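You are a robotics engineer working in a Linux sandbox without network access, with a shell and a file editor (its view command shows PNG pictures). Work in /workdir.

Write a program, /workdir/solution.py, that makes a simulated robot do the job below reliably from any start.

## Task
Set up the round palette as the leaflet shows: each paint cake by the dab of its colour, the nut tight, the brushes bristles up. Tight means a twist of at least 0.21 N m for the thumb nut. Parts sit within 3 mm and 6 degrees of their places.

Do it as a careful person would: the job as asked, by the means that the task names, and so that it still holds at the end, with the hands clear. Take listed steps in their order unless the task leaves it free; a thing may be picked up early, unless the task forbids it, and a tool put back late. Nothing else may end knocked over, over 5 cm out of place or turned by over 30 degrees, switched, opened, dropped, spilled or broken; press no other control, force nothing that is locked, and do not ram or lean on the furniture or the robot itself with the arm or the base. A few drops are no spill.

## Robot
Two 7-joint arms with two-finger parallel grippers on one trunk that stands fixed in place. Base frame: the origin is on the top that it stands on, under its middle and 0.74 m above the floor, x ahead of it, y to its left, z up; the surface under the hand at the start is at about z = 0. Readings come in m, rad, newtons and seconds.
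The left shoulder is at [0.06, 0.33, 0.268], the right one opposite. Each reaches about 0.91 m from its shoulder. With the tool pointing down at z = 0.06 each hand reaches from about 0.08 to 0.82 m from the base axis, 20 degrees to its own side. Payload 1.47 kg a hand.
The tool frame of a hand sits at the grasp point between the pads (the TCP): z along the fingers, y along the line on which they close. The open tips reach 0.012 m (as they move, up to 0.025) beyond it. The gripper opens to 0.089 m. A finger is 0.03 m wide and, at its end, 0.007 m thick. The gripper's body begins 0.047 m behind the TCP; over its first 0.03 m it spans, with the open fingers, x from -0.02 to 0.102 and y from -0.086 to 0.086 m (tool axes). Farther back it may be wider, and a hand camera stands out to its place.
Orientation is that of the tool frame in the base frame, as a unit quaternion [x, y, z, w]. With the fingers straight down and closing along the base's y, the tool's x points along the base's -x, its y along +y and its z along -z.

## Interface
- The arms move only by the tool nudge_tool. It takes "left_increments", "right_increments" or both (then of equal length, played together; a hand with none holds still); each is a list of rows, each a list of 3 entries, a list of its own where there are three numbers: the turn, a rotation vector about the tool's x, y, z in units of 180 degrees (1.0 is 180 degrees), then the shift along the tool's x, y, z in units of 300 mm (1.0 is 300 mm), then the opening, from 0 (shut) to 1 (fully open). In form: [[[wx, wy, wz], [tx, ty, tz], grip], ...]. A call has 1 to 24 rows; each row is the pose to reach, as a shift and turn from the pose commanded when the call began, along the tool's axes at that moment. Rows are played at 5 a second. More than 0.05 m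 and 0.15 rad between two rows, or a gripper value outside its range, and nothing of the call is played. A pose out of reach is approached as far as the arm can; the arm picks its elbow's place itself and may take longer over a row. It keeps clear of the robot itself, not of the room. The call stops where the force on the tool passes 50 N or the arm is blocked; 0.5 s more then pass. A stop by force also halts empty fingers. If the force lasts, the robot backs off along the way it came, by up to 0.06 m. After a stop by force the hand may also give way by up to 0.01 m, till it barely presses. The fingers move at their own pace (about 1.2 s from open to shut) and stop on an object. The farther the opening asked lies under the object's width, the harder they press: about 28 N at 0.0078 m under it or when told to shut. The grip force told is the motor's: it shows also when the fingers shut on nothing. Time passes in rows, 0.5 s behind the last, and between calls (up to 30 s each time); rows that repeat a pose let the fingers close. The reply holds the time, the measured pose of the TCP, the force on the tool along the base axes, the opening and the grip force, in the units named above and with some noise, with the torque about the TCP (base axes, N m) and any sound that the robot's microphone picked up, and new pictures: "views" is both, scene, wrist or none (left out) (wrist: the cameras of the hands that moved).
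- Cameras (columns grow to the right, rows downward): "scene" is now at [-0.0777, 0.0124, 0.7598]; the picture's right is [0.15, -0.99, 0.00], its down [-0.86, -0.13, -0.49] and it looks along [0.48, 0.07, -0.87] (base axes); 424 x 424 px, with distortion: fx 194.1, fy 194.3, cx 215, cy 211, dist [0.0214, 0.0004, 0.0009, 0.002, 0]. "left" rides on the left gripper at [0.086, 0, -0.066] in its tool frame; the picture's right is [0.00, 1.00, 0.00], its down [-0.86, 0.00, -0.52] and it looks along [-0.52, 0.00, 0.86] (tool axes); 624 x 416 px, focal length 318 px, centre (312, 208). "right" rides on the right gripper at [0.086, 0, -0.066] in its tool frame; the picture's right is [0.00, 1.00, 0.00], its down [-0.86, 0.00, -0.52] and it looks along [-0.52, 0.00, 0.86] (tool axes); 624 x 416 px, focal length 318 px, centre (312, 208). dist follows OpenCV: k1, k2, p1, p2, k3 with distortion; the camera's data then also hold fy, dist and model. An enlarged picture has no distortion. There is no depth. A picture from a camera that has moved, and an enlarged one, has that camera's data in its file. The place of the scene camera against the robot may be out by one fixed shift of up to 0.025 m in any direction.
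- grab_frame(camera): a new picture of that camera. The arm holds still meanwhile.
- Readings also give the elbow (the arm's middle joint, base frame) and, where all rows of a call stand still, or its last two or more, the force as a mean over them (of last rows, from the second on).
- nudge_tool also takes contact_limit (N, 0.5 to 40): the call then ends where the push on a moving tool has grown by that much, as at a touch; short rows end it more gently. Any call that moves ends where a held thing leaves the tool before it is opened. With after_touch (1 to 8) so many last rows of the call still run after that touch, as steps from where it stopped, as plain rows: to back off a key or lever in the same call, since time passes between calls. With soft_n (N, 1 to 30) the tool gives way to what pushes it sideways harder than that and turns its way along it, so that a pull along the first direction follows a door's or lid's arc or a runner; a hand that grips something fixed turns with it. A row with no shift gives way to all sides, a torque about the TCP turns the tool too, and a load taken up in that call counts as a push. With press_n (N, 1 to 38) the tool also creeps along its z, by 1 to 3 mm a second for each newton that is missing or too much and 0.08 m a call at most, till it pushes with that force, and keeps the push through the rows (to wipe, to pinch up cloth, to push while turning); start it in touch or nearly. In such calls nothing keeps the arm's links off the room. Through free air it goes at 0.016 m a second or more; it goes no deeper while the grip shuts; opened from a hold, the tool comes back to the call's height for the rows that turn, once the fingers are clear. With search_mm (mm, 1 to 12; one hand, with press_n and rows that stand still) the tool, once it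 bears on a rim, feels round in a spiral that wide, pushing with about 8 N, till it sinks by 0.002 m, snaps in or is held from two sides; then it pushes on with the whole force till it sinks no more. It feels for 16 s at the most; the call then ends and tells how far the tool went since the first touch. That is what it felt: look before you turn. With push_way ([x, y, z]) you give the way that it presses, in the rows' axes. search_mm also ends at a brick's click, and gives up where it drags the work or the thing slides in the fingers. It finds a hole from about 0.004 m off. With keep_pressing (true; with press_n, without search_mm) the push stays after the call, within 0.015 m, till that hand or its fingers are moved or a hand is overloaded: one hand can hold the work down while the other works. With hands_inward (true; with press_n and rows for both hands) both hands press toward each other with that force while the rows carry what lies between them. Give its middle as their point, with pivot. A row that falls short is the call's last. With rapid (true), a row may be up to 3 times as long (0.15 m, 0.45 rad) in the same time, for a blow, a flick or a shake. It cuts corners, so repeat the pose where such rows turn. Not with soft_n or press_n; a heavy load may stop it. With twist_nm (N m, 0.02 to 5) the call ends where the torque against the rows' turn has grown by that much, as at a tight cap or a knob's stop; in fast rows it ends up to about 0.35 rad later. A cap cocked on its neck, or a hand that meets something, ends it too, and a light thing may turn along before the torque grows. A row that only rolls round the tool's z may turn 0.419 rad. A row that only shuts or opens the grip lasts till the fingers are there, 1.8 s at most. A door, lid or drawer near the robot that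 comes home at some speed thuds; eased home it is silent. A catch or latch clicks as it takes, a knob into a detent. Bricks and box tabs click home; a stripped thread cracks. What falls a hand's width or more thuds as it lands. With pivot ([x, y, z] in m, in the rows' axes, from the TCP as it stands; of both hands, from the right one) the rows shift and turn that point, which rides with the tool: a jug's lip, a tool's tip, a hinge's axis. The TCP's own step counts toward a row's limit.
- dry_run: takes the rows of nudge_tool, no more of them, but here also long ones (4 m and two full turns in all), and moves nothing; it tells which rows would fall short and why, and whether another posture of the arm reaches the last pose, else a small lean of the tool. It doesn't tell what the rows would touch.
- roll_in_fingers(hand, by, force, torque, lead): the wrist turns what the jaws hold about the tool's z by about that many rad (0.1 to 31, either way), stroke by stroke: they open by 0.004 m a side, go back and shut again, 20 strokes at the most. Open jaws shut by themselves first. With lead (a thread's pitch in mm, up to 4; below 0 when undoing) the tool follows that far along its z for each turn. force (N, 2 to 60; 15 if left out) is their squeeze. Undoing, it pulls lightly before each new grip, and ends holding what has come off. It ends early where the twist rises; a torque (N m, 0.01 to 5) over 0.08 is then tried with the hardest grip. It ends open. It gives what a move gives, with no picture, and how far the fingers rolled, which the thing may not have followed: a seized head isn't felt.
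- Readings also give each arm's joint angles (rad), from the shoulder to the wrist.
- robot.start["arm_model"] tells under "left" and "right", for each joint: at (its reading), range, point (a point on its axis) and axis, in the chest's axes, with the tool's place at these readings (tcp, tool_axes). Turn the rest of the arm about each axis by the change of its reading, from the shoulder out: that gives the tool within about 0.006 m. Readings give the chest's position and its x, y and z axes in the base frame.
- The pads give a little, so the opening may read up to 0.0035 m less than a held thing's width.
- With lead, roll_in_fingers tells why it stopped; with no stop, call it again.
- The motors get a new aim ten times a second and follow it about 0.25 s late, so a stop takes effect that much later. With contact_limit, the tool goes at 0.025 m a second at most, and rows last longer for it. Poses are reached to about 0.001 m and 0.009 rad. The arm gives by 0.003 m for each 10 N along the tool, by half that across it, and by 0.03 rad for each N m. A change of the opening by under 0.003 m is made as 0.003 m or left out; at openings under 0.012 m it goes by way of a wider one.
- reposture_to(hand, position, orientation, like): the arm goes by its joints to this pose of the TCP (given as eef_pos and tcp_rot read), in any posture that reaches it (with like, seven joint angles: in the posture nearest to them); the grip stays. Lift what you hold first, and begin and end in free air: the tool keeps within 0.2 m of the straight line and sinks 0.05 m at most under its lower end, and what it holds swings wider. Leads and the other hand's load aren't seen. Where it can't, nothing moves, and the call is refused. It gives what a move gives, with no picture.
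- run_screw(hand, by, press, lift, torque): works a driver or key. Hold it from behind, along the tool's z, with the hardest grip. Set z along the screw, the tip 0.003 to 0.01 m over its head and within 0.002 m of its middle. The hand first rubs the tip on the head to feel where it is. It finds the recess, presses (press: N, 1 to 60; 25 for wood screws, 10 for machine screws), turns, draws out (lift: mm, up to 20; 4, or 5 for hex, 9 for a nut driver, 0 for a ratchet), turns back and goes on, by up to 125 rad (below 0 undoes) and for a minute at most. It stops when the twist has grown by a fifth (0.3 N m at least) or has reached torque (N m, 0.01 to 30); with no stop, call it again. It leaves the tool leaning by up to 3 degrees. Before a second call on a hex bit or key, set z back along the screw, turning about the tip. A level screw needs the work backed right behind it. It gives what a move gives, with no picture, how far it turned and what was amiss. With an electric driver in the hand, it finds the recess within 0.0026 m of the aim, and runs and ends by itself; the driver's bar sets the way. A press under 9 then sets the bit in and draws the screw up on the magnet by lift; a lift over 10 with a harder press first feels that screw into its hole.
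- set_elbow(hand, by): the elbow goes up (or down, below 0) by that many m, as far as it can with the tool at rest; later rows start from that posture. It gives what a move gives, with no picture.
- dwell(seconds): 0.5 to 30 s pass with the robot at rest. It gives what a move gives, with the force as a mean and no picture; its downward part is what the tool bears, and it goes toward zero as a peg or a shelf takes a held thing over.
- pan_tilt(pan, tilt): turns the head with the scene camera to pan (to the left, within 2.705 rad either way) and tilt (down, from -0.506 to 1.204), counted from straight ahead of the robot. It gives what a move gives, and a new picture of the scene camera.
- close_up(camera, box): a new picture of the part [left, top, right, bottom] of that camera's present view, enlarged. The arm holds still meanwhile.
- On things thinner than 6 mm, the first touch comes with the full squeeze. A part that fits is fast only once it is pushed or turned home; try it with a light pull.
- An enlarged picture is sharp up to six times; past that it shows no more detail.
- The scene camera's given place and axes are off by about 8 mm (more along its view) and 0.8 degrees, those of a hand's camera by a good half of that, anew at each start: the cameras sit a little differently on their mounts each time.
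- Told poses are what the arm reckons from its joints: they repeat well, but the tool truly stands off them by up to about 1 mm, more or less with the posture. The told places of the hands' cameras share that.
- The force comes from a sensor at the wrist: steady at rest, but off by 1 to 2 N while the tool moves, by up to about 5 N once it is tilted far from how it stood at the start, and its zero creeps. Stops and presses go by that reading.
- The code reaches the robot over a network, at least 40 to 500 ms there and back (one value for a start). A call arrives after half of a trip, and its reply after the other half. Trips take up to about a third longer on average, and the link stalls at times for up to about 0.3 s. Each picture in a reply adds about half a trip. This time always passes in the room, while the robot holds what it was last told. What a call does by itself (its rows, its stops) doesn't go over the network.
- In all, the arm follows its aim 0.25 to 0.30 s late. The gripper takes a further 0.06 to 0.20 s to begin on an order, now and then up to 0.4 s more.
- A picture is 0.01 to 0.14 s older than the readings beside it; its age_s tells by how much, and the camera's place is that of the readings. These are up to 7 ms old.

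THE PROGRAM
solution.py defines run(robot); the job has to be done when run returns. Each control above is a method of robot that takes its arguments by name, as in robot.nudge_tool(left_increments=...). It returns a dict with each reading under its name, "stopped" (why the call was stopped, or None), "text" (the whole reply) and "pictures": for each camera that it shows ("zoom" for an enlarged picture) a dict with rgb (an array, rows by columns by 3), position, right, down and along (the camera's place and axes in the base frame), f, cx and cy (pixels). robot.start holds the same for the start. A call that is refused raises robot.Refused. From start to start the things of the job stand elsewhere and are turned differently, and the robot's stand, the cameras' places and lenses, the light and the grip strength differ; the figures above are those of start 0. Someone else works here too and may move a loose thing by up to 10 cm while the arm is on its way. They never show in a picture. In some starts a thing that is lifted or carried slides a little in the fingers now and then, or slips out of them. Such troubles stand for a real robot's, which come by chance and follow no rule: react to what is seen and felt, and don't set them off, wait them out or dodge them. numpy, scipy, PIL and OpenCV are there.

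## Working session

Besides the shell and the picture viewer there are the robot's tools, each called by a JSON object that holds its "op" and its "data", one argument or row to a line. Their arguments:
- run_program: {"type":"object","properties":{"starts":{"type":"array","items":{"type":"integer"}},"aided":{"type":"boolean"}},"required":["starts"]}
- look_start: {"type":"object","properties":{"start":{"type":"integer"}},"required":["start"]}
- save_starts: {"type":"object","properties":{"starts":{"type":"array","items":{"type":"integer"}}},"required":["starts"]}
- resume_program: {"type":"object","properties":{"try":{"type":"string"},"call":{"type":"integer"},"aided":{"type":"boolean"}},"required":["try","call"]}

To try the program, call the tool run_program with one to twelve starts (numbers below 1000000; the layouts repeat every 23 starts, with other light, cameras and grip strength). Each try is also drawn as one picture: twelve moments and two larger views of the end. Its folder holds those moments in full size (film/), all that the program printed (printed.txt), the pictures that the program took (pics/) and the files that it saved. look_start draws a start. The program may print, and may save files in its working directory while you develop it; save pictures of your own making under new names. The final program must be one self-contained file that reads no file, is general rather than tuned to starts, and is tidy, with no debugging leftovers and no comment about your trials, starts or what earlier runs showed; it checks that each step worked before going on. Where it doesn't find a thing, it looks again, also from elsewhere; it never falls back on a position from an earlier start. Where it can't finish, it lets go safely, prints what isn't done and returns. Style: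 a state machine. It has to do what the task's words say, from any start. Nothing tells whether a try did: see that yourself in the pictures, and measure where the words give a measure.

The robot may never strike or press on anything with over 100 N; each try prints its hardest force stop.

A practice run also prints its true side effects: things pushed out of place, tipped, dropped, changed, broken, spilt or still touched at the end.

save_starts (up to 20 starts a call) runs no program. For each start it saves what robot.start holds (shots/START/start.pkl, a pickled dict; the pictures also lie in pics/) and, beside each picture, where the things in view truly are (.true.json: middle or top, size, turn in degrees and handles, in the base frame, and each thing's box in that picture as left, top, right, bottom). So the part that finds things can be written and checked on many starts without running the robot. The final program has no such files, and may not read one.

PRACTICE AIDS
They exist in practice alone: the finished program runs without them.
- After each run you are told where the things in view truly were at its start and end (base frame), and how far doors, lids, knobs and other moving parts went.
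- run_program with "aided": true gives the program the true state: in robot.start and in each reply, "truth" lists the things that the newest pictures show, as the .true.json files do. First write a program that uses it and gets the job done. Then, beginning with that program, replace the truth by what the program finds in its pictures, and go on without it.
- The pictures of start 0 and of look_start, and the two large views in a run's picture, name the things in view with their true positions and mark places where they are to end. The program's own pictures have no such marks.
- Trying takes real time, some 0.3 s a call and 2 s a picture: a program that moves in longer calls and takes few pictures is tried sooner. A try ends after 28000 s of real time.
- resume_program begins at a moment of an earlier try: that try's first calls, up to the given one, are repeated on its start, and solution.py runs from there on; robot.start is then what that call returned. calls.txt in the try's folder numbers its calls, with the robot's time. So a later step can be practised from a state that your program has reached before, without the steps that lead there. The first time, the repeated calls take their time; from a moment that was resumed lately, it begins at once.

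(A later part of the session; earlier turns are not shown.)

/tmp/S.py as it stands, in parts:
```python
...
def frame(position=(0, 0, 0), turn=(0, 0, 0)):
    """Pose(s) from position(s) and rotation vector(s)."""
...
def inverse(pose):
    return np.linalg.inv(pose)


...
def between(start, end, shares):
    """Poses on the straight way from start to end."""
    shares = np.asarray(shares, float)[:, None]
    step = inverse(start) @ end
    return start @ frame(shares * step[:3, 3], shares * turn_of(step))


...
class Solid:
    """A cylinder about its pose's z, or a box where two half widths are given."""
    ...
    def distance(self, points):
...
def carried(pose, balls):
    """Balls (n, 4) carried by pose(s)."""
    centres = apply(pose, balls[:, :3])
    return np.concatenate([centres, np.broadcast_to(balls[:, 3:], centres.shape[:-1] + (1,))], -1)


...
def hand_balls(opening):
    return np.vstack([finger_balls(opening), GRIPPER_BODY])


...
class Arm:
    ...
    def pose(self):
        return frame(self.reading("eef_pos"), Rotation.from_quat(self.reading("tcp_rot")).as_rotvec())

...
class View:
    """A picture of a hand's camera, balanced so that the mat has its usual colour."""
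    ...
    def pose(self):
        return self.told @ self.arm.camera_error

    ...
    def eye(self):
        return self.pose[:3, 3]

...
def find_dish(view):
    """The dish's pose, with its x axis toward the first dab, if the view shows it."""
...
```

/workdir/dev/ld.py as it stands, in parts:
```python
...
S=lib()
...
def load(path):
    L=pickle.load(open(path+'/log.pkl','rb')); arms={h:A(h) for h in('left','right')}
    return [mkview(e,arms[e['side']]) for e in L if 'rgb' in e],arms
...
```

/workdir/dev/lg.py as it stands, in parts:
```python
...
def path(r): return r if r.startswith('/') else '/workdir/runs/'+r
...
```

```bash
cd /workdir && md5sum solution.py dev/solution_run041.py && ls runs | tail -13 | tr '\n' ' ' && ls runs/041_start4000 && cat dev/ends.py && python3 dev/ends.py 041; for s in 4000 4001 4008; do echo $s; grep -i -c "force on the tool\|stopped" runs/041_start$s/calls.txt; head -c 600 runs/041_start$s/calls.txt; done
```

```text
45f32a22924e349089676518279a029f  solution.py
45f32a22924e349089676518279a029f  dev/solution_run041.py
040_start3019 041_start4000 041_start4001 041_start4002 041_start4003 041_start4004 041_start4005 041_start4006 041_start4007 041_start4008 041_start4009 041_start4010 041_start4011 calls.txt
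film
film.png
pics
printed.txt
solution.py
# montage of the last picture of each run:  ends.py RUNPREFIX
import sys; sys.path[:0]=['/workdir/dev']
from lg import *
ims=[]
for d in sorted(glob.glob(f'/workdir/runs/{sys.argv[1]}_*'),key=lambda d:int(d.split('start')[1])):
    fs=sorted(glob.glob(d+'/pics/*.png'),key=lambda f:int(f.split('/')[-1].split('_')[0]))
    im=cv2.imread(fs[-int(sys.argv[2]) if len(sys.argv)>2 else -1])[:360,112:512,::-1].copy()
    cv2.putText(im,d.split('start')[1],(5,25),0,.8,(255,255,0),2); ims.append(im)
save(ims,4)
4000
0
1 1.8 s nudge_tool
2 4.0 s reposture_to
3 5.6 s reposture_to
4 5.7 s grab_frame
5 7.5 s reposture_to
6 7.6 s grab_frame
7 9.4 s reposture_to
8 9.5 s grab_frame
9 12.0 s reposture_to
10 12.1 s grab_frame
11 14.4 s reposture_to
12 14.5 s grab_frame
13 17.4 s reposture_to
14 17.5 s grab_frame
15 20.4 s nudge_tool
16 22.7 s reposture_to
17 25.5 s reposture_to
18 26.9 s reposture_to
19 27.0 s grab_frame
20 28.5 s reposture_to
21 28.6 s grab_frame
22 30.3 s reposture_to
23 30.4 s grab_frame
24 32.8 s reposture_to
25 32.9 s grab_frame
26 34.7 s reposture_to
27 34.7 s grab_frame
28 36.6 s reposture_to4001
0
1 2.2 s nudge_tool
2 4.3 s reposture_to
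3 5.8 s reposture_to
4 5.9 s grab_frame
5 7.8 s reposture_to
6 7.8 s grab_frame
7 9.7 s reposture_to
8 9.8 s grab_frame
9 11.7 s reposture_to
10 11.8 s grab_frame
11 13.3 s reposture_to
12 13.4 s grab_frame
13 15.6 s reposture_to
14 15.7 s grab_frame
15 18.4 s nudge_tool
16 19.9 s reposture_to
17 23.2 s reposture_to
18 25.0 s reposture_to
19 25.1 s grab_frame
20 27.4 s reposture_to
21 27.5 s grab_frame
22 30.1 s reposture_to
23 30.1 s grab_frame
24 32.6 s reposture_to
25 32.6 s grab_frame
26 35.0 s reposture_to
27 35.1 s grab_frame
28 36.9 s reposture_to4008
0
1 1.8 s nudge_tool
2 4.2 s reposture_to
3 5.7 s reposture_to
4 5.8 s grab_frame
5 7.8 s reposture_to
6 7.8 s grab_frame
7 9.7 s reposture_to
8 9.7 s grab_frame
9 11.4 s reposture_to
10 11.5 s grab_frame
11 13.8 s reposture_to
12 13.9 s grab_frame
13 16.8 s reposture_to
14 16.9 s grab_frame
15 18.8 s nudge_tool
16 21.1 s reposture_to
17 23.7 s reposture_to
18 23.7 s grab_frame
19 26.3 s reposture_to
20 26.4 s grab_frame
21 28.4 s reposture_to
22 28.4 s grab_frame
23 31.0 s reposture_to
24 31.0 s grab_frame
25 32.7 s reposture_to
26 32.8 s grab_frame
27 35.7 s reposture_to
28 35.8 s grab_frame
2
```

View /workdir/pics/m.png

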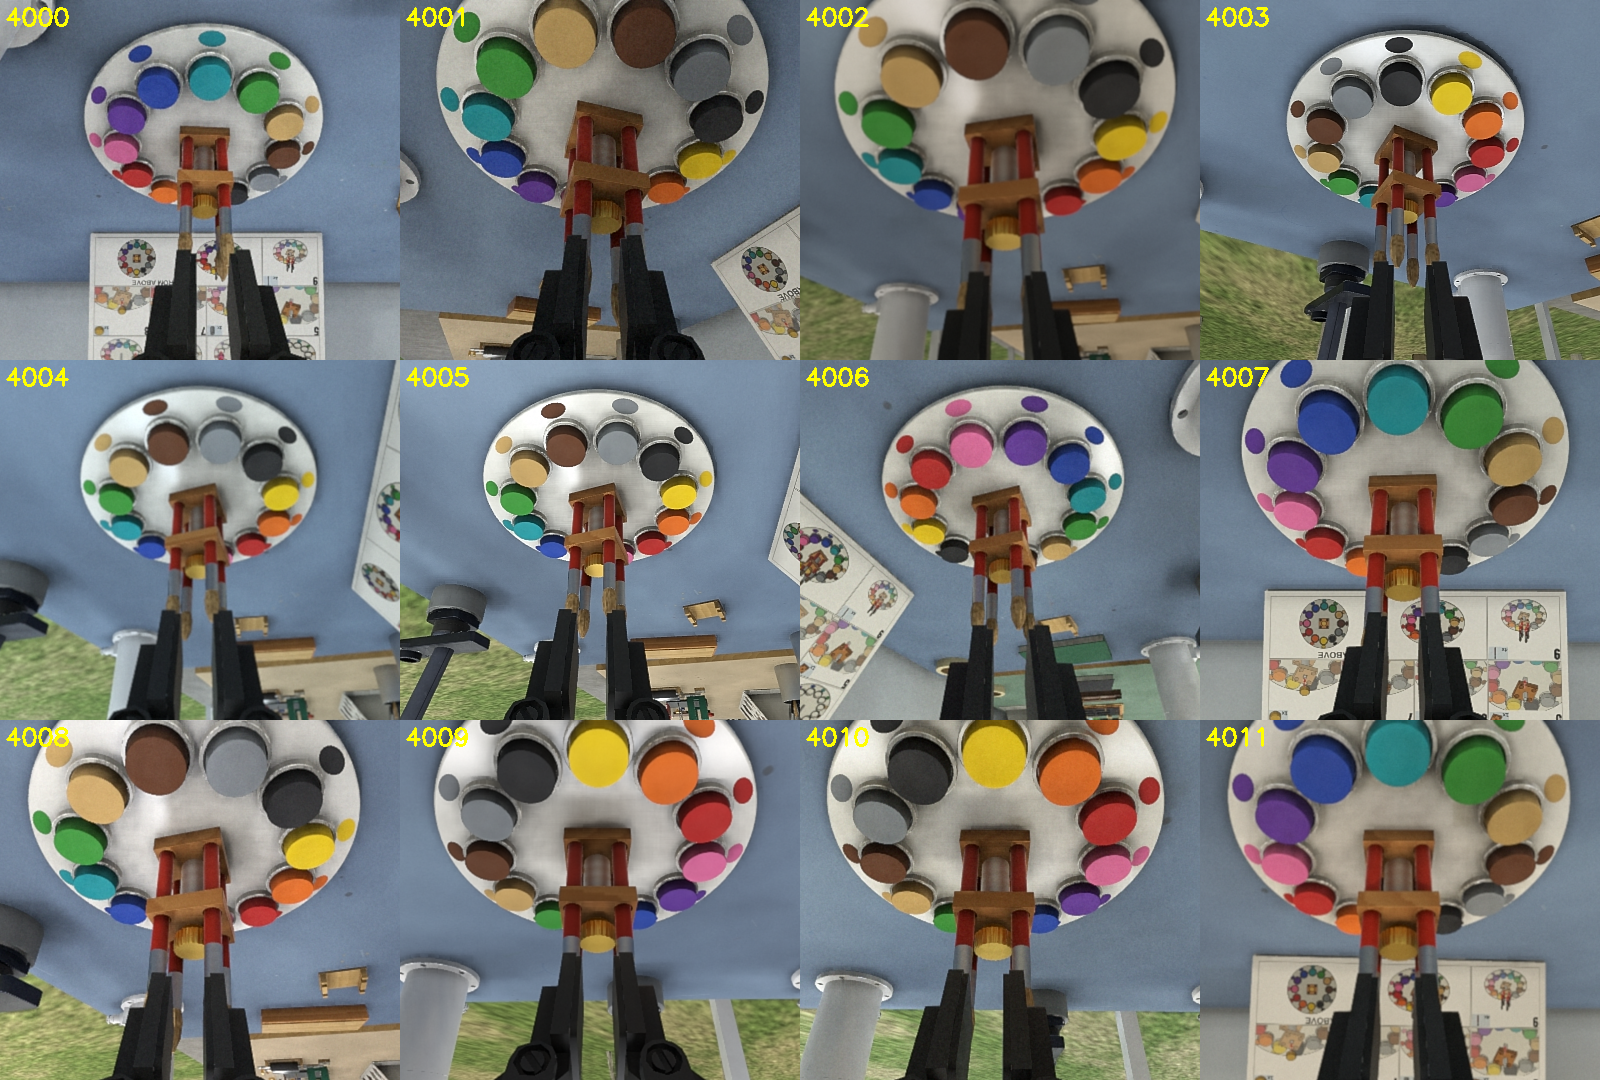

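```bash
cd /workdir && ls runs/041_start4000/film | tr '\n' ' '; ls runs/041_start4000/pics | head -8 | tr '\n' ' '; echo; head -c 700 runs/041_start4000/pics/$(ls runs/041_start4000/pics | grep json | head -1); echo; cat > /tmp/c7.py <<'E'
import sys,json; sys.path[:0]=['/workdir/dev']
from lg import *
from scipy.spatial.transform import Rotation
class Arm0:
    def __init__(s): s.camera_error=np.eye(4); s.mount_shifts=[]; s.mat_colour=None; s.opening=0.012
for s in (4000,4001,4008):
    d=f'/workdir/runs/041_start{s}/pics'; arms={}
    fs=sorted(glob.glob(d+'/*.png'),key=lambda f:int(f.split('/')[-1].split('_')[0]))
    print(s)
    for f in fs[:24]:
        side=f.split('_')[-1][:-4]
        if side not in('left','right'): continue
        j=json.load(open(f[:-4]+'.json')); j=j.get('camera',j)
        pic={k:j[k] for k in('position','right','down','along','f','cx','cy')}; pic['rgb']=cv2.imread(f)[...,::-1]
        a=arms.setdefault(side,Arm0())
        told=S.frame(pic['position'],Rotation.from_matrix(np.c_[pic['right'],pic['down'],pic['along']]).as_rotvec())
        a.pose=told@S.inverse(S.CAMERA_MOUNT)
        v=S.View(a,pic,np.zeros((0,4))); p=S.find_dish(v)
        print('  ',f.split('/')[-1],'tcp z %.2f'%a.pose[2,3],None if p is None else np.round(p[:2,3],3))
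E
python3 /tmp/c7.py
```

```text
00_0s.png 01_35s.png 02_61s.png 03_97s.png 04_170s.png 05_240s.png 06_300s.png 07_417s.png 08_570s.png 09_832s.png 10_924s.png 11_1057s.png 000_left.json 000_left.png 000_right.json 000_right.png 000_scene.json 000_scene.png 005_left.json 005_left.png 
{"position": [0.376, -0.0096, 0.4048], "right": [0.0022, 1.0, 0.0002], "down": [0.8556, -0.0021, 0.5175], "along": [0.5175, -0.0009, -0.8556], "f": 317.6, "cx": 312.0, "cy": 208.0, "age_s": 0.043}
4000
   000_left.png tcp z 0.34 None
   000_right.png tcp z 0.37 [ 0.299 -0.166]
   005_left.png tcp z 0.38 [ 0.299 -0.165]
   007_left.png tcp z 0.38 [ 0.294 -0.165]
   009_left.png tcp z 0.38 [ 0.297 -0.166]
   012_left.png tcp z 0.38 None
   014_left.png tcp z 0.38 None
   017_left.png tcp z 0.38 None
   023_right.png tcp z 0.38 [ 0.301 -0.172]
   026_right.png tcp z 0.38 None
   028_right.png tcp z 0.39 [ 0.302 -0.172]
   030_right.png tcp z 0.38 None
   033_right.png tcp z 0.38 None
   035_right.png tcp z 0.38 None
   037_right.png tcp z 0.35 [ 0.297 -0.173]
   040_right.png tcp z 0.17 [ 0.304 -0.169]
   043_right.png tcp z 0.14 [ 0.239 -0.145]
   047_right.png tcp z 0.13 [ 0.243 -0.151]
   049_right.png tcp z 0.22 [ 0.237 -0.146]
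   051_right.png tcp z 0.35 [ 0.238 -0.146]
   054_right.png tcp z 0.12 [ 0.243 -0.15 ]
   058_right.png tcp z 0.14 [ 0.243 -0.153]
   062_right.png tcp z 0.13 [ 0.235 -0.147]
4001
   000_left.png tcp z 0.36 [ 0.385 -0.208]
   000_right.png tcp z 0.32 None
   005_left.png tcp z 0.38 [ 0.38  -0.208]
   007_left.png tcp z 0.38 None
   009_left.png tcp z 0.38 [ 0.379 -0.208]
   012_left.png tcp z 0.38 None
   014_left.png tcp z 0.38 None
   016_left.png tcp z 0.38 None
   023_right.png tcp z 0.38 [ 0.385 -0.211]
   025_right.png tcp z 0.38 [ 0.385 -0.214]
   028_right.png tcp z 0.39 [ 0.385 -0.211]
   030_right.png tcp z 0.38 [ 0.379 -0.217]
   032_right.png tcp z 0.38 None
   035_right.png tcp z 0.38 None
   037_right.png tcp z 0.35 [ 0.383 -0.217]
   040_right.png tcp z 0.12 [ 0.296 -0.198]
   043_right.png tcp z 0.14 [ 0.287 -0.199]
   047_right.png tcp z 0.13 [ 0.292 -0.191]
   051_right.png tcp z 0.14 None
   053_right.png tcp z 0.35 [ 0.294 -0.191]
   056_right.png tcp z 0.12 [ 0.287 -0.193]
   059_right.png tcp z 0.14 None
   063_right.png tcp z 0.13 [ 0.289 -0.198]
4008
   000_left.png tcp z 0.30 [0.345 0.076]
   000_right.png tcp z 0.32 [0.353 0.085]
   005_right.png tcp z 0.38 [0.351 0.085]
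   007_right.png tcp z 0.38 [0.356 0.081]
   009_right.png tcp z 0.38 [0.35  0.083]
   012_right.png tcp z 0.38 None
   014_right.png tcp z 0.38 None
   017_right.png tcp z 0.38 None
   022_left.png tcp z 0.38 [0.354 0.072]
   024_left.png tcp z 0.38 [0.357 0.084]
   026_left.png tcp z 0.38 [0.352 0.071]
   029_left.png tcp z 0.38 None
   031_left.png tcp z 0.38 None
   033_left.png tcp z 0.38 None
   036_left.png tcp z 0.27 [0.357 0.078]
   039_left.png tcp z 0.17 [0.339 0.071]
   043_left.png tcp z 0.14 [0.278 0.057]
   047_left.png tcp z 0.13 [0.269 0.057]
   050_left.png tcp z 0.14 [0.269 0.057]
   053_left.png tcp z 0.35 [0.275 0.06 ]
   055_left.png tcp z 0.17 [0.278 0.05 ]
   059_left.png tcp z 0.14 [0.272 0.048]
   062_left.png tcp z 0.13 [0.275 0.047]
```

```bash
cd /workdir && cat > /tmp/c8.py <<'E'
import sys,json; sys.path[:0]=['/workdir/dev']
from lg import *
from scipy.spatial.transform import Rotation
def tool(s,n):
    j=json.load(open(f'/workdir/runs/041_start{s}/pics/{n}.json'))
    return S.frame(j['position'],Rotation.from_matrix(np.c_[j['right'],j['down'],j['along']]).as_rotvec())@S.inverse(S.CAMERA_MOUNT)
for s,a,b,old,new in ((4000,'040_right','043_right',(.3,-.17),(.239,-.153)),(4001,'037_right','040_right',(.381,-.211),(.29,-.194)),(4008,'039_left','043_left',(.35,.08),(.274,.053))):
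    P=S.between(tool(s,a),tool(s,b),np.linspace(0,1,40)); B=S.carried(P,S.hand_balls(0.012))
    gaps=[(S.Solid(S.frame((*c,0)),.007,.1).distance(B[...,:3])-B[...,3]).min() for c in (old,new)]
    print(s,'tcp',P[0,:3,3],P[-1,:3,3],'lowest %.3f'%(B[...,2]-B[...,3]).min(),'gap to post, old/new place',np.round(gaps,3))
E
python3 /tmp/c8.py; cat runs/041_start4006/printed.txt runs/041_start4005/printed.txt | cut -c1-120
```

```text
4000 tcp [ 0.3105 -0.1426  0.1661] [ 0.2525 -0.1364  0.1376] lowest 0.109 gap to post, old/new place [0.031 0.01 ]
4001 tcp [ 0.4017 -0.2323  0.346 ] [ 0.4159 -0.1033  0.1157] lowest 0.089 gap to post, old/new place [0.072 0.118]
4008 tcp [0.3214 0.072  0.167 ] [0.4009 0.0364 0.137 ] lowest 0.108 gap to post, old/new place [0.03  0.051]
carry: the right arm cannot get to where it is wanted
the palette is set up
grasp: the left hand was stopped: stopped in row 5 (left hand): the held thing left the tool; the commanded pose is now 
grasp: the left hand was stopped: stopped in row 6 (left hand): the held thing left the tool; the commanded pose is now 
grasp: the left hand was stopped: stopped in row 6 (left hand): the held thing left the tool; the commanded pose is now 
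grasp: the left hand was stopped: stopped in row 6 (left hand): the held thing left the tool; the commanded pose is now 
grasp: the left hand was stopped: stopped in row 5 (left hand): the held thing left the tool; the commanded pose is now 
insert: the thumb nut stopped -1.3 mm over its seat
the palette is set up
```

{"op": "run_program", "data": {
  "starts": [4012,4013,4014,4015,4016,4017,4018,4019,4020,4021,4022]
}}

```text
start 4012: the program ran to its end; ended at 1173 s after 562 calls; force stops 0; side effects: none; picture: runs/042_start4012/film.png
truly, at the start (base frame, m): palette dish middle [0.224, -0.009, 0.05], turned -90.0 degrees; yellow paint cake middle [0.402, 0.092, 0.01], turned -92.0 degrees; orange paint cake middle [0.153, 0.166, 0.01], turned -99.0 degrees; red paint cake middle [-0.011, -0.23, 0.01], turned 175.0 degrees; pink paint cake middle [0.234, -0.288, 0.01], turned 103.0 degrees; purple paint cake middle [0.311, -0.299, 0.01], turned -65.0 degrees; blue paint cake middle [0.228, -0.212, 0.01], turned -91.0 degrees; teal paint cake middle [0.403, 0.169, 0.01], turned 28.0 degrees; green paint cake middle [0.028, -0.167, 0.01], turned -54.0 degrees; beige paint cake middle [0.153, 0.247, 0.01], turned -99.0 degrees; brown paint cake middle [0.305, 0.235, 0.01], turned -103.0 degrees; grey paint cake middle [0.333, -0.196, 0.01], turned 36.0 degrees; black paint cake middle [0.245, 0.171, 0.01], turned -85.0 degrees; brush plate middle [0.442, 0.25, 0.007], turned -90.0 degrees; brush plate middle [-0.023, 0.209, 0.007], turned 90.0 degrees; spacer sleeve middle [0.431, -0.267, 0.025], turned 111.0 degrees
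truly, at the end (base frame, m): palette dish middle [0.223, -0.009, 0.05], turned -90.0 degrees; yellow paint cake middle [0.318, -0.009, 0.022], turned 53.0 degrees; orange paint cake middle [0.305, -0.057, 0.022], turned -171.0 degrees; red paint cake middle [0.271, -0.091, 0.022], turned 92.0 degrees; pink paint cake middle [0.224, -0.104, 0.022], turned 171.0 degrees; purple paint cake middle [0.176, -0.092, 0.022], turned -52.0 degrees; blue paint cake middle [0.141, -0.058, 0.022], turned 118.0 degrees; teal paint cake middle [0.128, -0.01, 0.022], turned 23.0 degrees; green paint cake middle [0.141, 0.037, 0.022], turned -171.0 degrees; beige paint cake middle [0.175, 0.073, 0.022], turned -43.0 degrees; brown paint cake middle [0.224, 0.086, 0.022], turned -75.0 degrees; grey paint cake middle [0.271, 0.073, 0.022], turned -23.0 degrees; black paint cake middle [0.305, 0.038, 0.022], turned 34.0 degrees; brush plate middle [0.224, -0.009, 0.019], turned -180.0 degrees; brush plate middle [0.224, -0.01, 0.083], turned -90.0 degrees; spacer sleeve middle [0.224, -0.009, 0.051], turned 101.0 degrees
grasp: the right hand was stopped: stopped in row 5 (right hand): the held thing left the tool; the commanded pose is now the measured one
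the palette is set up

start 4013: the program ran to its end; ended at 1055 s after 531 calls; force stops 0; side effects: none; picture: runs/042_start4013/film.png
truly, at the start (base frame, m): palette dish middle [0.35, -0.22, 0.05], turned -90.0 degrees; yellow paint cake middle [0.37, -0.024, 0.01], turned -95.0 degrees; orange paint cake middle [0.191, -0.046, 0.01], turned -104.0 degrees; pink paint cake middle [0.284, -0.457, 0.01], turned 163.0 degrees; purple paint cake middle [0.497, -0.413, 0.01], turned -98.0 degrees; blue paint cake middle [0.316, -0.393, 0.01], turned 178.0 degrees; teal paint cake middle [0.394, 0.091, 0.01], turned 75.0 degrees; beige paint cake middle [0.089, -0.082, 0.01], turned -63.0 degrees; brown paint cake middle [0.193, 0.034, 0.01], turned -93.0 degrees; grey paint cake middle [0.419, -0.437, 0.01], turned -79.0 degrees; black paint cake middle [0.297, -0.015, 0.01], turned -70.0 degrees; brush plate middle [0.458, -0.023, 0.007], turned -104.0 degrees; brush plate middle [0.522, 0.078, 0.007], turned 178.0 degrees; spacer sleeve middle [0.522, -0.574, 0.025], turned 92.0 degrees; class brush middle [0.325, 0.204, 0.018], turned -99.0 degrees; class brush middle [0.318, 0.16, 0.018], turned -99.0 degrees
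truly, at the end (base frame, m): palette dish middle [0.35, -0.22, 0.05], turned -90.0 degrees; yellow paint cake middle [0.446, -0.22, 0.022], turned -99.0 degrees; orange paint cake middle [0.433, -0.268, 0.022], turned 84.0 degrees; red paint cake middle [0.398, -0.303, 0.022], turned 17.0 degrees; pink paint cake middle [0.351, -0.315, 0.022], turned -172.0 degrees; purple paint cake middle [0.303, -0.303, 0.022], turned 175.0 degrees; blue paint cake middle [0.268, -0.268, 0.022], turned -60.0 degrees; teal paint cake middle [0.255, -0.22, 0.022], turned 72.0 degrees; green paint cake middle [0.268, -0.172, 0.022], turned 74.0 degrees; beige paint cake middle [0.303, -0.138, 0.022], turned -16.0 degrees; brown paint cake middle [0.35, -0.125, 0.022], turned -156.0 degrees; grey paint cake middle [0.398, -0.138, 0.022], turned -126.0 degrees; black paint cake middle [0.433, -0.172, 0.022], turned -115.0 degrees; brush plate middle [0.35, -0.22, 0.083], turned -90.0 degrees; brush plate middle [0.35, -0.22, 0.019], turned 0.0 degrees; spacer sleeve middle [0.351, -0.22, 0.051], turned -24.0 degrees
grasp: the left hand was stopped: stopped in row 5 (left hand): the held thing left the tool; the commanded pose is now the measured one
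the palette is set up

start 4014: the program ran to its end; ended at 6925 s after 3152 calls; force stops 0; side effects: none; picture: runs/042_start4014/film.png
truly, at the start (base frame, m): palette dish middle [0.35, 0.08, 0.05], turned -90.0 degrees; yellow paint cake middle [0.384, 0.258, 0.01], turned -41.0 degrees; orange paint cake middle [0.213, 0.264, 0.01], turned -109.0 degrees; red paint cake middle [0.229, -0.163, 0.01], turned -41.0 degrees; pink paint cake middle [0.295, -0.197, 0.01], turned -93.0 degrees; purple paint cake middle [0.359, -0.199, 0.01], turned -76.0 degrees; blue paint cake middle [0.437, -0.136, 0.01], turned -95.0 degrees; teal paint cake middle [0.415, 0.361, 0.01], turned -77.0 degrees; green paint cake middle [0.173, 0.049, 0.01], turned -8.0 degrees; beige paint cake middle [0.139, 0.204, 0.01], turned 46.0 degrees; brown paint cake middle [0.327, 0.35, 0.01], turned -73.0 degrees; grey paint cake middle [0.317, -0.107, 0.01], turned -82.0 degrees; black paint cake middle [0.295, 0.257, 0.01], turned -63.0 degrees; brush plate middle [0.502, 0.263, 0.007], turned -84.0 degrees; brush plate middle [0.487, 0.342, 0.007], turned 88.0 degrees; spacer sleeve middle [0.533, 0.086, 0.025], turned 172.0 degrees
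truly, at the end (base frame, m): palette dish middle [0.35, 0.08, 0.05], turned -90.0 degrees; yellow paint cake middle [0.446, 0.08, 0.022], turned -60.0 degrees; orange paint cake middle [0.433, 0.032, 0.022], turned -56.0 degrees; red paint cake middle [0.397, -0.003, 0.022], turned -45.0 degrees; pink paint cake middle [0.35, -0.016, 0.022], turned 180.0 degrees; purple paint cake middle [0.303, -0.002, 0.022], turned -108.0 degrees; blue paint cake middle [0.267, 0.033, 0.022], turned -47.0 degrees; teal paint cake middle [0.255, 0.079, 0.022], turned -54.0 degrees; green paint cake middle [0.268, 0.128, 0.022], turned 21.0 degrees; beige paint cake middle [0.302, 0.162, 0.022], turned 175.0 degrees; brown paint cake middle [0.35, 0.175, 0.022], turned 152.0 degrees; grey paint cake middle [0.398, 0.162, 0.022], turned 178.0 degrees; black paint cake middle [0.433, 0.128, 0.022], turned 130.0 degrees; brush plate middle [0.35, 0.08, 0.019], turned -90.0 degrees; brush plate middle [0.487, 0.342, 0.007], turned 88.0 degrees; spacer sleeve middle [0.55, 0.055, 0.011], turned -158.0 degrees
grasp: the fingers have not got the pink paint cake
grasp: the left hand was stopped: stopped in row 6 (left hand): the held thing left the tool; the commanded pose is now the measured one
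drag: the spacer sleeve is hemmed in
drag: the left arm cannot get to where it is wanted
search: the spacer sleeve is not to be found
search: the spacer sleeve is not to be found
grasp: the fingers have not got the spacer sleeve
grasp: the fingers have not got the spacer sleeve
drag: the spacer sleeve is hemmed in
drag: the right arm cannot get to where it is wanted
search: the spacer sleeve is not to be found
search: the spacer sleeve is not to be found
search: the spacer sleeve is not to be found
approach: the spacer sleeve is not where it was
grasp: the fingers have not got the spacer sleeve
search: the spacer sleeve is not to be found
search: the spacer sleeve is not to be found
search: the spacer sleeve is not to be found
approach: the spacer sleeve is not where it was
approach: the spacer sleeve is not where it was
approach: the spacer sleeve is not where it was
approach: the spacer sleeve is not where it was
approach: the spacer sleeve is not where it was
drag: the spacer sleeve is hemmed in
drag: the right arm cannot get to where it is wanted
not in place: spacer sleeve, brush plate, thumb nut, thumb nut (screwed tight), brush, brush, brush, brush

start 4015: the program ran to its end; ended at 1077 s after 510 calls; force stops 0; side effects: none; picture: runs/042_start4015/film.png
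truly, at the start (base frame, m): palette dish middle [0.35, -0.22, 0.05], turned -90.0 degrees; yellow paint cake middle [0.399, -0.04, 0.01], turned -113.0 degrees; orange paint cake middle [0.182, -0.041, 0.01], turned -45.0 degrees; pink paint cake middle [0.228, -0.5, 0.01], turned 15.0 degrees; purple paint cake middle [0.301, -0.485, 0.01], turned 162.0 degrees; blue paint cake middle [0.307, -0.418, 0.01], turned -86.0 degrees; teal paint cake middle [0.444, 0.058, 0.01], turned -109.0 degrees; green paint cake middle [0.165, -0.28, 0.01], turned -102.0 degrees; beige paint cake middle [0.18, 0.027, 0.01], turned -97.0 degrees; brown paint cake middle [0.248, 0.042, 0.01], turned -72.0 degrees; grey paint cake middle [0.447, -0.433, 0.01], turned -114.0 degrees; black paint cake middle [0.254, -0.034, 0.01], turned -72.0 degrees; brush plate middle [0.531, -0.034, 0.007], turned -77.0 degrees; brush plate middle [0.576, 0.094, 0.007], turned -73.0 degrees; spacer sleeve middle [0.361, -0.431, 0.025], turned 37.0 degrees; class brush middle [0.313, 0.154, 0.018], turned -81.0 degrees
truly, at the end (base frame, m): palette dish middle [0.348, -0.222, 0.05], turned -90.0 degrees; yellow paint cake middle [0.444, -0.222, 0.022], turned -129.0 degrees; orange paint cake middle [0.43, -0.269, 0.022], turned -115.0 degrees; red paint cake middle [0.396, -0.304, 0.022], turned 71.0 degrees; pink paint cake middle [0.348, -0.317, 0.022], turned 67.0 degrees; purple paint cake middle [0.301, -0.304, 0.022], turned -158.0 degrees; blue paint cake middle [0.266, -0.269, 0.022], turned -44.0 degrees; teal paint cake middle [0.254, -0.221, 0.022], turned 78.0 degrees; green paint cake middle [0.267, -0.174, 0.022], turned -59.0 degrees; beige paint cake middle [0.302, -0.139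, 0.022], turned -81.0 degrees; brown paint cake middle [0.349, -0.127, 0.022], turned 116.0 degrees; grey paint cake middle [0.397, -0.14, 0.022], turned 131.0 degrees; black paint cake middle [0.43, -0.175, 0.022], turned 57.0 degrees; brush plate middle [0.349, -0.222, 0.083], turned -90.0 degrees; brush plate middle [0.349, -0.222, 0.019], turned 90.0 degrees; spacer sleeve middle [0.349, -0.222, 0.051], turned 132.0 degrees
the palette is set up

start 4016: the program ran to its end; ended at 1022 s after 515 calls; force stops 0; side effects: none; picture: runs/042_start4016/film.png
truly, at the start (base frame, m): palette dish middle [0.347, 0.09, 0.05], turned -90.0 degrees; yellow paint cake middle [0.435, 0.279, 0.01], turned -60.0 degrees; orange paint cake middle [0.083, 0.17, 0.01], turned 127.0 degrees; red paint cake middle [0.152, -0.161, 0.01], turned 61.0 degrees; pink paint cake middle [0.224, -0.169, 0.01], turned -88.0 degrees; purple paint cake middle [0.465, -0.15, 0.01], turned -92.0 degrees; blue paint cake middle [0.23, -0.102, 0.01], turned -86.0 degrees; teal paint cake middle [0.397, 0.368, 0.01], turned -84.0 degrees; green paint cake middle [0.143, -0.07, 0.01], turned 83.0 degrees; beige paint cake middle [0.157, 0.281, 0.01], turned 146.0 degrees; brown paint cake middle [0.371, 0.294, 0.01], turned 14.0 degrees; grey paint cake middle [0.372, -0.094, 0.01], turned -114.0 degrees; black paint cake middle [0.3, 0.297, 0.01], turned -84.0 degrees; brush plate middle [0.16, 0.092, 0.007], turned -97.0 degrees; spacer sleeve middle [0.465, -0.263, 0.025], turned 143.0 degrees; class brush middle [0.448, 0.485, 0.018], turned -70.0 degrees
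truly, at the end (base frame, m): palette dish middle [0.347, 0.09, 0.05], turned -90.0 degrees; yellow paint cake middle [0.442, 0.091, 0.022], turned 91.0 degrees; orange paint cake middle [0.429, 0.043, 0.022], turned -173.0 degrees; red paint cake middle [0.395, 0.008, 0.022], turned -31.0 degrees; pink paint cake middle [0.347, -0.005, 0.022], turned -112.0 degrees; purple paint cake middle [0.3, 0.008, 0.022], turned 169.0 degrees; blue paint cake middle [0.265, 0.042, 0.022], turned 176.0 degrees; teal paint cake middle [0.251, 0.09, 0.022], turned -103.0 degrees; green paint cake middle [0.264, 0.138, 0.022], turned 85.0 degrees; beige paint cake middle [0.299, 0.173, 0.022], turned -168.0 degrees; brown paint cake middle [0.346, 0.186, 0.022], turned 71.0 degrees; grey paint cake middle [0.394, 0.173, 0.022], turned -112.0 degrees; black paint cake middle [0.429, 0.138, 0.022], turned -47.0 degrees; brush plate middle [0.347, 0.091, 0.019], turned -179.0 degrees; brush plate middle [0.347, 0.09, 0.083], turned -179.0 degrees; spacer sleeve middle [0.347, 0.091, 0.051], turned -85.0 degrees
the palette is set up

start 4017: the program ran to its end; ended at 1169 s after 504 calls; force stops 0; side effects: none; picture: runs/042_start4017/film.png
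truly, at the start (base frame, m): palette dish middle [0.377, 0.07, 0.05], turned -92.0 degrees; yellow paint cake middle [0.361, 0.255, 0.01], turned -85.0 degrees; orange paint cake middle [0.193, 0.195, 0.01], turned -111.0 degrees; red paint cake middle [0.217, -0.194, 0.01], turned -69.0 degrees; pink paint cake middle [0.381, -0.174, 0.01], turned -153.0 degrees; purple paint cake middle [0.525, -0.164, 0.01], turned 94.0 degrees; blue paint cake middle [0.312, -0.137, 0.01], turned -88.0 degrees; teal paint cake middle [0.398, 0.322, 0.01], turned 12.0 degrees; green paint cake middle [0.129, -0.045, 0.01], turned -125.0 degrees; beige paint cake middle [0.185, 0.292, 0.01], turned 129.0 degrees; brown paint cake middle [0.327, 0.332, 0.01], turned -80.0 degrees; grey paint cake middle [0.39, -0.112, 0.01], turned -95.0 degrees; black paint cake middle [0.27, 0.293, 0.01], turned -179.0 degrees; brush plate middle [0.473, 0.26, 0.007], turned -88.0 degrees; brush plate middle [0.61, 0.327, 0.007], turned -102.0 degrees; spacer sleeve middle [0.198, -0.023, 0.025], turned -103.0 degrees
truly, at the end (base frame, m): palette dish middle [0.377, 0.07, 0.05], turned -92.0 degrees; yellow paint cake middle [0.472, 0.067, 0.022], turned 37.0 degrees; orange paint cake middle [0.458, 0.02, 0.022], turned -78.0 degrees; red paint cake middle [0.421, -0.013, 0.022], turned -150.0 degrees; pink paint cake middle [0.374, -0.025, 0.022], turned -5.0 degrees; purple paint cake middle [0.326, -0.01, 0.022], turned 125.0 degrees; blue paint cake middle [0.292, 0.025, 0.022], turned 57.0 degrees; teal paint cake middle [0.281, 0.072, 0.022], turned -135.0 degrees; green paint cake middle [0.295, 0.12, 0.022], turned 28.0 degrees; beige paint cake middle [0.331, 0.154, 0.022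], turned 156.0 degrees; brown paint cake middle [0.379, 0.165, 0.022], turned 116.0 degrees; grey paint cake middle [0.427, 0.151, 0.022], turned -32.0 degrees; black paint cake middle [0.46, 0.115, 0.022], turned 124.0 degrees; brush plate middle [0.376, 0.07, 0.019], turned -92.0 degrees; brush plate middle [0.376, 0.07, 0.083], turned 88.0 degrees; spacer sleeve middle [0.377, 0.07, 0.051], turned -173.0 degrees
grasp: the purple paint cake is not where it was
the palette is set up

start 4018: the program ran to its end; ended at 1005 s after 511 calls; force stops 0; side effects: none; picture: runs/042_start4018/film.png
truly, at the start (base frame, m): palette dish middle [0.362, 0.064, 0.05], turned -90.0 degrees; yellow paint cake middle [0.403, 0.269, 0.01], turned 156.0 degrees; orange paint cake middle [0.028, 0.177, 0.01], turned -173.0 degrees; red paint cake middle [0.101, -0.164, 0.01], turned -125.0 degrees; pink paint cake middle [0.293, -0.179, 0.01], turned -73.0 degrees; purple paint cake middle [0.405, -0.191, 0.01], turned -78.0 degrees; blue paint cake middle [0.274, -0.116, 0.01], turned -95.0 degrees; teal paint cake middle [0.387, 0.377, 0.01], turned -70.0 degrees; green paint cake middle [0.173, -0.117, 0.01], turned -24.0 degrees; beige paint cake middle [0.186, 0.293, 0.01], turned -49.0 degrees; brown paint cake middle [0.325, 0.362, 0.01], turned -88.0 degrees; grey paint cake middle [0.452, -0.116, 0.01], turned -102.0 degrees; black paint cake middle [0.171, 0.204, 0.01], turned 179.0 degrees; brush plate middle [0.52, 0.318, 0.007], turned 6.0 degrees; brush plate middle [0.524, 0.416, 0.007], turned -65.0 degrees; spacer sleeve middle [0.412, -0.246, 0.025], turned 118.0 degrees
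truly, at the end (base frame, m): palette dish middle [0.362, 0.064, 0.05], turned -90.0 degrees; yellow paint cake middle [0.457, 0.064, 0.022], turned -43.0 degrees; orange paint cake middle [0.444, 0.017, 0.022], turned -115.0 degrees; red paint cake middle [0.41, -0.019, 0.022], turned 174.0 degrees; pink paint cake middle [0.363, -0.032, 0.022], turned -126.0 degrees; purple paint cake middle [0.315, -0.019, 0.022], turned -57.0 degrees; blue paint cake middle [0.28, 0.016, 0.022], turned -179.0 degrees; teal paint cake middle [0.267, 0.063, 0.022], turned -115.0 degrees; green paint cake middle [0.28, 0.111, 0.022], turned 152.0 degrees; beige paint cake middle [0.315, 0.146, 0.022], turned -17.0 degrees; brown paint cake middle [0.361, 0.159, 0.022], turned -166.0 degrees; grey paint cake middle [0.409, 0.146, 0.022], turned 162.0 degrees; black paint cake middle [0.444, 0.112, 0.022], turned -161.0 degrees; brush plate middle [0.362, 0.064, 0.019], turned 0.0 degrees; brush plate middle [0.362, 0.064, 0.083], turned 0.0 degrees; spacer sleeve middle [0.362, 0.063, 0.051], turned 71.0 degrees
the palette is set up

start 4019: the program ran to its end; ended at 1178 s after 508 calls; force stops 0; side effects: none; picture: runs/042_start4019/film.png
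truly, at the start (base frame, m): palette dish middle [0.35, 0.13, 0.05], turned -90.0 degrees; yellow paint cake middle [0.46, 0.339, 0.01], turned -79.0 degrees; orange paint cake middle [0.133, 0.234, 0.01], turned 29.0 degrees; red paint cake middle [0.162, -0.124, 0.01], turned -40.0 degrees; pink paint cake middle [0.263, -0.152, 0.01], turned -79.0 degrees; purple paint cake middle [0.449, -0.13, 0.01], turned -126.0 degrees; blue paint cake middle [0.319, -0.081, 0.01], turned -64.0 degrees; teal paint cake middle [0.411, 0.42, 0.01], turned -83.0 degrees; green paint cake middle [0.241, -0.079, 0.01], turned -177.0 degrees; brown paint cake middle [0.201, 0.337, 0.01], turned 153.0 degrees; grey paint cake middle [0.413, -0.06, 0.01], turned -63.0 degrees; black paint cake middle [0.335, 0.345, 0.01], turned -74.0 degrees; brush plate middle [0.527, 0.11, 0.007], turned -1.0 degrees; brush plate middle [0.49, 0.539, 0.007], turned -91.0 degrees; spacer sleeve middle [0.183, 0.048, 0.025], turned 37.0 degrees; class brush middle [0.262, 0.536, 0.018], turned -106.0 degrees
truly, at the end (base frame, m): palette dish middle [0.35, 0.13, 0.05], turned -90.0 degrees; yellow paint cake middle [0.445, 0.13, 0.022], turned -102.0 degrees; orange paint cake middle [0.432, 0.082, 0.022], turned 115.0 degrees; red paint cake middle [0.397, 0.047, 0.022], turned -53.0 degrees; pink paint cake middle [0.35, 0.035, 0.022], turned 68.0 degrees; purple paint cake middle [0.302, 0.048, 0.022], turned -17.0 degrees; blue paint cake middle [0.267, 0.082, 0.022], turned 15.0 degrees; teal paint cake middle [0.254, 0.13, 0.022], turned -80.0 degrees; green paint cake middle [0.268, 0.178, 0.022], turned -99.0 degrees; beige paint cake middle [0.302, 0.213, 0.022], turned -116.0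 degrees; brown paint cake middle [0.35, 0.225, 0.022], turned 148.0 degrees; grey paint cake middle [0.397, 0.213, 0.022], turned 50.0 degrees; black paint cake middle [0.432, 0.178, 0.022], turned 32.0 degrees; brush plate middle [0.35, 0.13, 0.083], turned 90.0 degrees; brush plate middle [0.35, 0.13, 0.019], turned 90.0 degrees; spacer sleeve middle [0.35, 0.129, 0.051], turned -96.0 degrees
the palette is set up

start 4020: the program ran to its end; ended at 1079 s after 517 calls; force stops 0; side effects: none; picture: runs/042_start4020/film.png
truly, at the start (base frame, m): palette dish middle [0.359, -0.222, 0.05], turned -86.0 degrees; yellow paint cake middle [0.449, -0.017, 0.01], turned -87.0 degrees; orange paint cake middle [0.241, -0.035, 0.01], turned -75.0 degrees; red paint cake middle [0.122, -0.491, 0.01], turned -105.0 degrees; pink paint cake middle [0.277, -0.492, 0.01], turned -102.0 degrees; purple paint cake middle [0.411, -0.489, 0.01], turned -123.0 degrees; blue paint cake middle [0.297, -0.429, 0.01], turned -78.0 degrees; teal paint cake middle [0.429, 0.051, 0.01], turned 175.0 degrees; green paint cake middle [0.208, -0.474, 0.01], turned 60.0 degrees; beige paint cake middle [0.088, -0.033, 0.01], turned -7.0 degrees; brown paint cake middle [0.225, 0.029, 0.01], turned -126.0 degrees; grey paint cake middle [0.386, -0.407, 0.01], turned -97.0 degrees; black paint cake middle [0.342, -0.038, 0.01], turned -91.0 degrees; brush plate middle [0.156, -0.2, 0.007], turned -136.0 degrees; brush plate middle [0.513, 0.076, 0.007], turned 106.0 degrees; spacer sleeve middle [0.537, -0.27, 0.025], turned -126.0 degrees
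truly, at the end (base frame, m): palette dish middle [0.359, -0.222, 0.05], turned -86.0 degrees; yellow paint cake middle [0.453, -0.215, 0.022], turned 151.0 degrees; orange paint cake middle [0.444, -0.264, 0.022], turned -153.0 degrees; red paint cake middle [0.412, -0.301, 0.022], turned -29.0 degrees; pink paint cake middle [0.365, -0.316, 0.022], turned -72.0 degrees; purple paint cake middle [0.317, -0.307, 0.022], turned 120.0 degrees; blue paint cake middle [0.28, -0.274, 0.022], turned 54.0 degrees; teal paint cake middle [0.264, -0.227, 0.022], turned -116.0 degrees; green paint cake middle [0.273, -0.179, 0.022], turned -135.0 degrees; beige paint cake middle [0.306, -0.142, 0.022], turned 52.0 degrees; brown paint cake middle [0.353, -0.127, 0.022], turned -81.0 degrees; grey paint cake middle [0.401, -0.137, 0.022], turned 110.0 degrees; black paint cake middle [0.438, -0.169, 0.022], turned 98.0 degrees; brush plate middle [0.359, -0.221, 0.083], turned -176.0 degrees; brush plate middle [0.359, -0.221, 0.019], turned -86.0 degrees; spacer sleeve middle [0.359, -0.221, 0.051], turned 73.0 degrees
the palette is set up

start 4021: the program ran to its end; ended at 1144 s after 545 calls; force stops 0; side effects: none; picture: runs/042_start4021/film.png
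truly, at the start (base frame, m): palette dish middle [0.338, 0.069, 0.05], turned -90.0 degrees; yellow paint cake middle [0.375, 0.271, 0.01], turned -93.0 degrees; orange paint cake middle [0.26, 0.289, 0.01], turned -91.0 degrees; red paint cake middle [0.231, -0.2, 0.01], turned -2.0 degrees; pink paint cake middle [0.32, -0.191, 0.01], turned -86.0 degrees; purple paint cake middle [0.378, -0.193, 0.01], turned -91.0 degrees; blue paint cake middle [0.291, -0.11, 0.01], turned -109.0 degrees; teal paint cake middle [0.385, 0.33, 0.01], turned -96.0 degrees; green paint cake middle [0.164, -0.128, 0.01], turned -178.0 degrees; beige paint cake middle [0.04, 0.207, 0.01], turned -120.0 degrees; brown paint cake middle [0.184, 0.282, 0.01], turned -62.0 degrees; grey paint cake middle [0.402, -0.135, 0.01], turned -81.0 degrees; black paint cake middle [0.314, 0.306, 0.01], turned -88.0 degrees; brush plate middle [0.462, 0.288, 0.007], turned -157.0 degrees; brush plate middle [0.405, 0.429, 0.007], turned -38.0 degrees; spacer sleeve middle [0.348, -0.354, 0.025], turned -117.0 degrees
truly, at the end (base frame, m): palette dish middle [0.338, 0.069, 0.05], turned -90.0 degrees; yellow paint cake middle [0.434, 0.07, 0.022], turned -53.0 degrees; orange paint cake middle [0.421, 0.022, 0.022], turned -164.0 degrees; red paint cake middle [0.387, -0.013, 0.022], turned 10.0 degrees; pink paint cake middle [0.339, -0.026, 0.022], turned 149.0 degrees; purple paint cake middle [0.291, -0.014, 0.022], turned 131.0 degrees; blue paint cake middle [0.256, 0.021, 0.022], turned 116.0 degrees; teal paint cake middle [0.244, 0.069, 0.022], turned -176.0 degrees; green paint cake middle [0.256, 0.117, 0.022], turned -106.0 degrees; beige paint cake middle [0.291, 0.151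, 0.022], turned -37.0 degrees; brown paint cake middle [0.339, 0.165, 0.022], turned -47.0 degrees; grey paint cake middle [0.386, 0.152, 0.022], turned 72.0 degrees; black paint cake middle [0.421, 0.117, 0.022], turned 36.0 degrees; brush plate middle [0.339, 0.07, 0.019], turned -180.0 degrees; brush plate middle [0.339, 0.07, 0.083], turned -90.0 degrees; spacer sleeve middle [0.338, 0.068, 0.051], turned -129.0 degrees
grasp: the left hand was stopped: stopped in row 6 (left hand): the held thing left the tool; the commanded pose is now the measured one
grasp: the left hand was stopped: stopped in row 5 (left hand): the held thing left the tool; the commanded pose is now the measured one
the palette is set up

start 4022: the program ran to its end; ended at 4232 s after 2100 calls; force stops 0; side effects: none; picture: runs/042_start4022/film.png
truly, at the start (base frame, m): palette dish middle [0.361, 0.1, 0.05], turned -91.0 degrees; yellow paint cake middle [0.403, 0.284, 0.01], turned -88.0 degrees; orange paint cake middle [0.178, 0.304, 0.01], turned -123.0 degrees; red paint cake middle [0.128, -0.219, 0.01], turned -1.0 degrees; pink paint cake middle [0.264, -0.192, 0.01], turned -69.0 degrees; purple paint cake middle [0.412, -0.188, 0.01], turned -106.0 degrees; blue paint cake middle [0.28, -0.122, 0.01], turned -103.0 degrees; teal paint cake middle [0.4, 0.344, 0.01], turned -90.0 degrees; green paint cake middle [0.156, -0.129, 0.01], turned -85.0 degrees; beige paint cake middle [0.182, 0.399, 0.01], turned 11.0 degrees; brown paint cake middle [0.288, 0.377, 0.01], turned -61.0 degrees; grey paint cake middle [0.379, -0.092, 0.01], turned -117.0 degrees; black paint cake middle [0.319, 0.287, 0.01], turned -110.0 degrees; brush plate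 middle [0.569, 0.384, 0.007], turned 41.0 degrees; brush plate middle [0.479, 0.356, 0.007], turned -84.0 degrees; spacer sleeve middle [0.52, -0.234, 0.025], turned 93.0 degrees
truly, at the end (base frame, m): palette dish middle [0.361, 0.099, 0.05], turned -91.0 degrees; yellow paint cake middle [0.456, 0.097, 0.022], turned -109.0 degrees; orange paint cake middle [0.442, 0.051, 0.022], turned 161.0 degrees; red paint cake middle [0.407, 0.016, 0.022], turned -16.0 degrees; pink paint cake middle [0.359, 0.005, 0.022], turned -82.0 degrees; purple paint cake middle [0.312, 0.019, 0.022], turned 151.0 degrees; blue paint cake middle [0.278, 0.054, 0.022], turned -56.0 degrees; teal paint cake middle [0.266, 0.102, 0.022], turned -95.0 degrees; green paint cake middle [0.28, 0.149, 0.022], turned 143.0 degrees; beige paint cake middle [0.316, 0.183, 0.022], turned 28.0 degrees; brown paint cake middle [0.363, 0.195, 0.022], turned -9.0 degrees; grey paint cake middle [0.41, 0.181, 0.022], turned -35.0 degrees; brush plate middle [0.361, 0.099, 0.019], turned -92.0 degrees; brush plate middle [0.361, 0.099, 0.083], turned -93.0 degrees; class brush middle [0.343, 0.121, 0.106], turned -73.0 degrees; class brush middle [0.371, 0.458, 0.018], turned -92.0 degrees
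insert: the spacer sleeve stopped 13.9 mm over its seat
grasp: the right hand was stopped: stopped in row 6 (right hand): the held thing left the tool; the commanded pose is now the measured one
insert: the brush stopped 77.3 mm over its seat
insert: the brush stopped 77.4 mm over its seat
insert: the brush stopped 13.0 mm over its seat
verify: the brush does not sit in its place
search: the brush is not to be found
search: the brush is not to be found
search: the brush is not to be found
search: the brush is not to be found
search: the brush is not to be found
search: the brush is not to be found
search: the brush is not to be found
search: the brush is not to be found
search: the brush is not to be found
search: the brush is not to be found
search: the brush is not to be found
search: the brush is not to be found
search: the brush is not to be found
search: the brush is not to be found
search: the brush is not to be found
search: the brush is not to be found
search: the brush is not to be found
search: the brush is not to be found
not in place: brush, brush
```

```bash
cd /workdir && md5sum solution.py && ls runs/042_start4014/film runs/042_start4022/film | tr '\n' ' '; ls runs/042_start4014/pics/*.png | wc -l; ls runs/042_start4022/pics/*.png | wc -l; grep -n "roll_in" runs/042_start4022/calls.txt
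```

```text
45f32a22924e349089676518279a029f  solution.py
runs/042_start4014/film: 00_0s.png 01_117s.png 02_308s.png 03_598s.png 04_1032s.png 05_1607s.png 06_2469s.png 07_3198s.png 08_3935s.png 09_4594s.png 10_5651s.png 11_6925s.png  runs/042_start4022/film: 00_0s.png 01_75s.png 02_191s.png 03_374s.png 04_720s.png 05_1041s.png 06_1429s.png 07_1956s.png 08_2671s.png 09_3117s.png 10_3637s.png 11_4232s.png 1195
779
402:402 826.1 s roll_in_fingers
404:404 888.5 s roll_in_fingers
406:406 934.6 s roll_in_fingers
```

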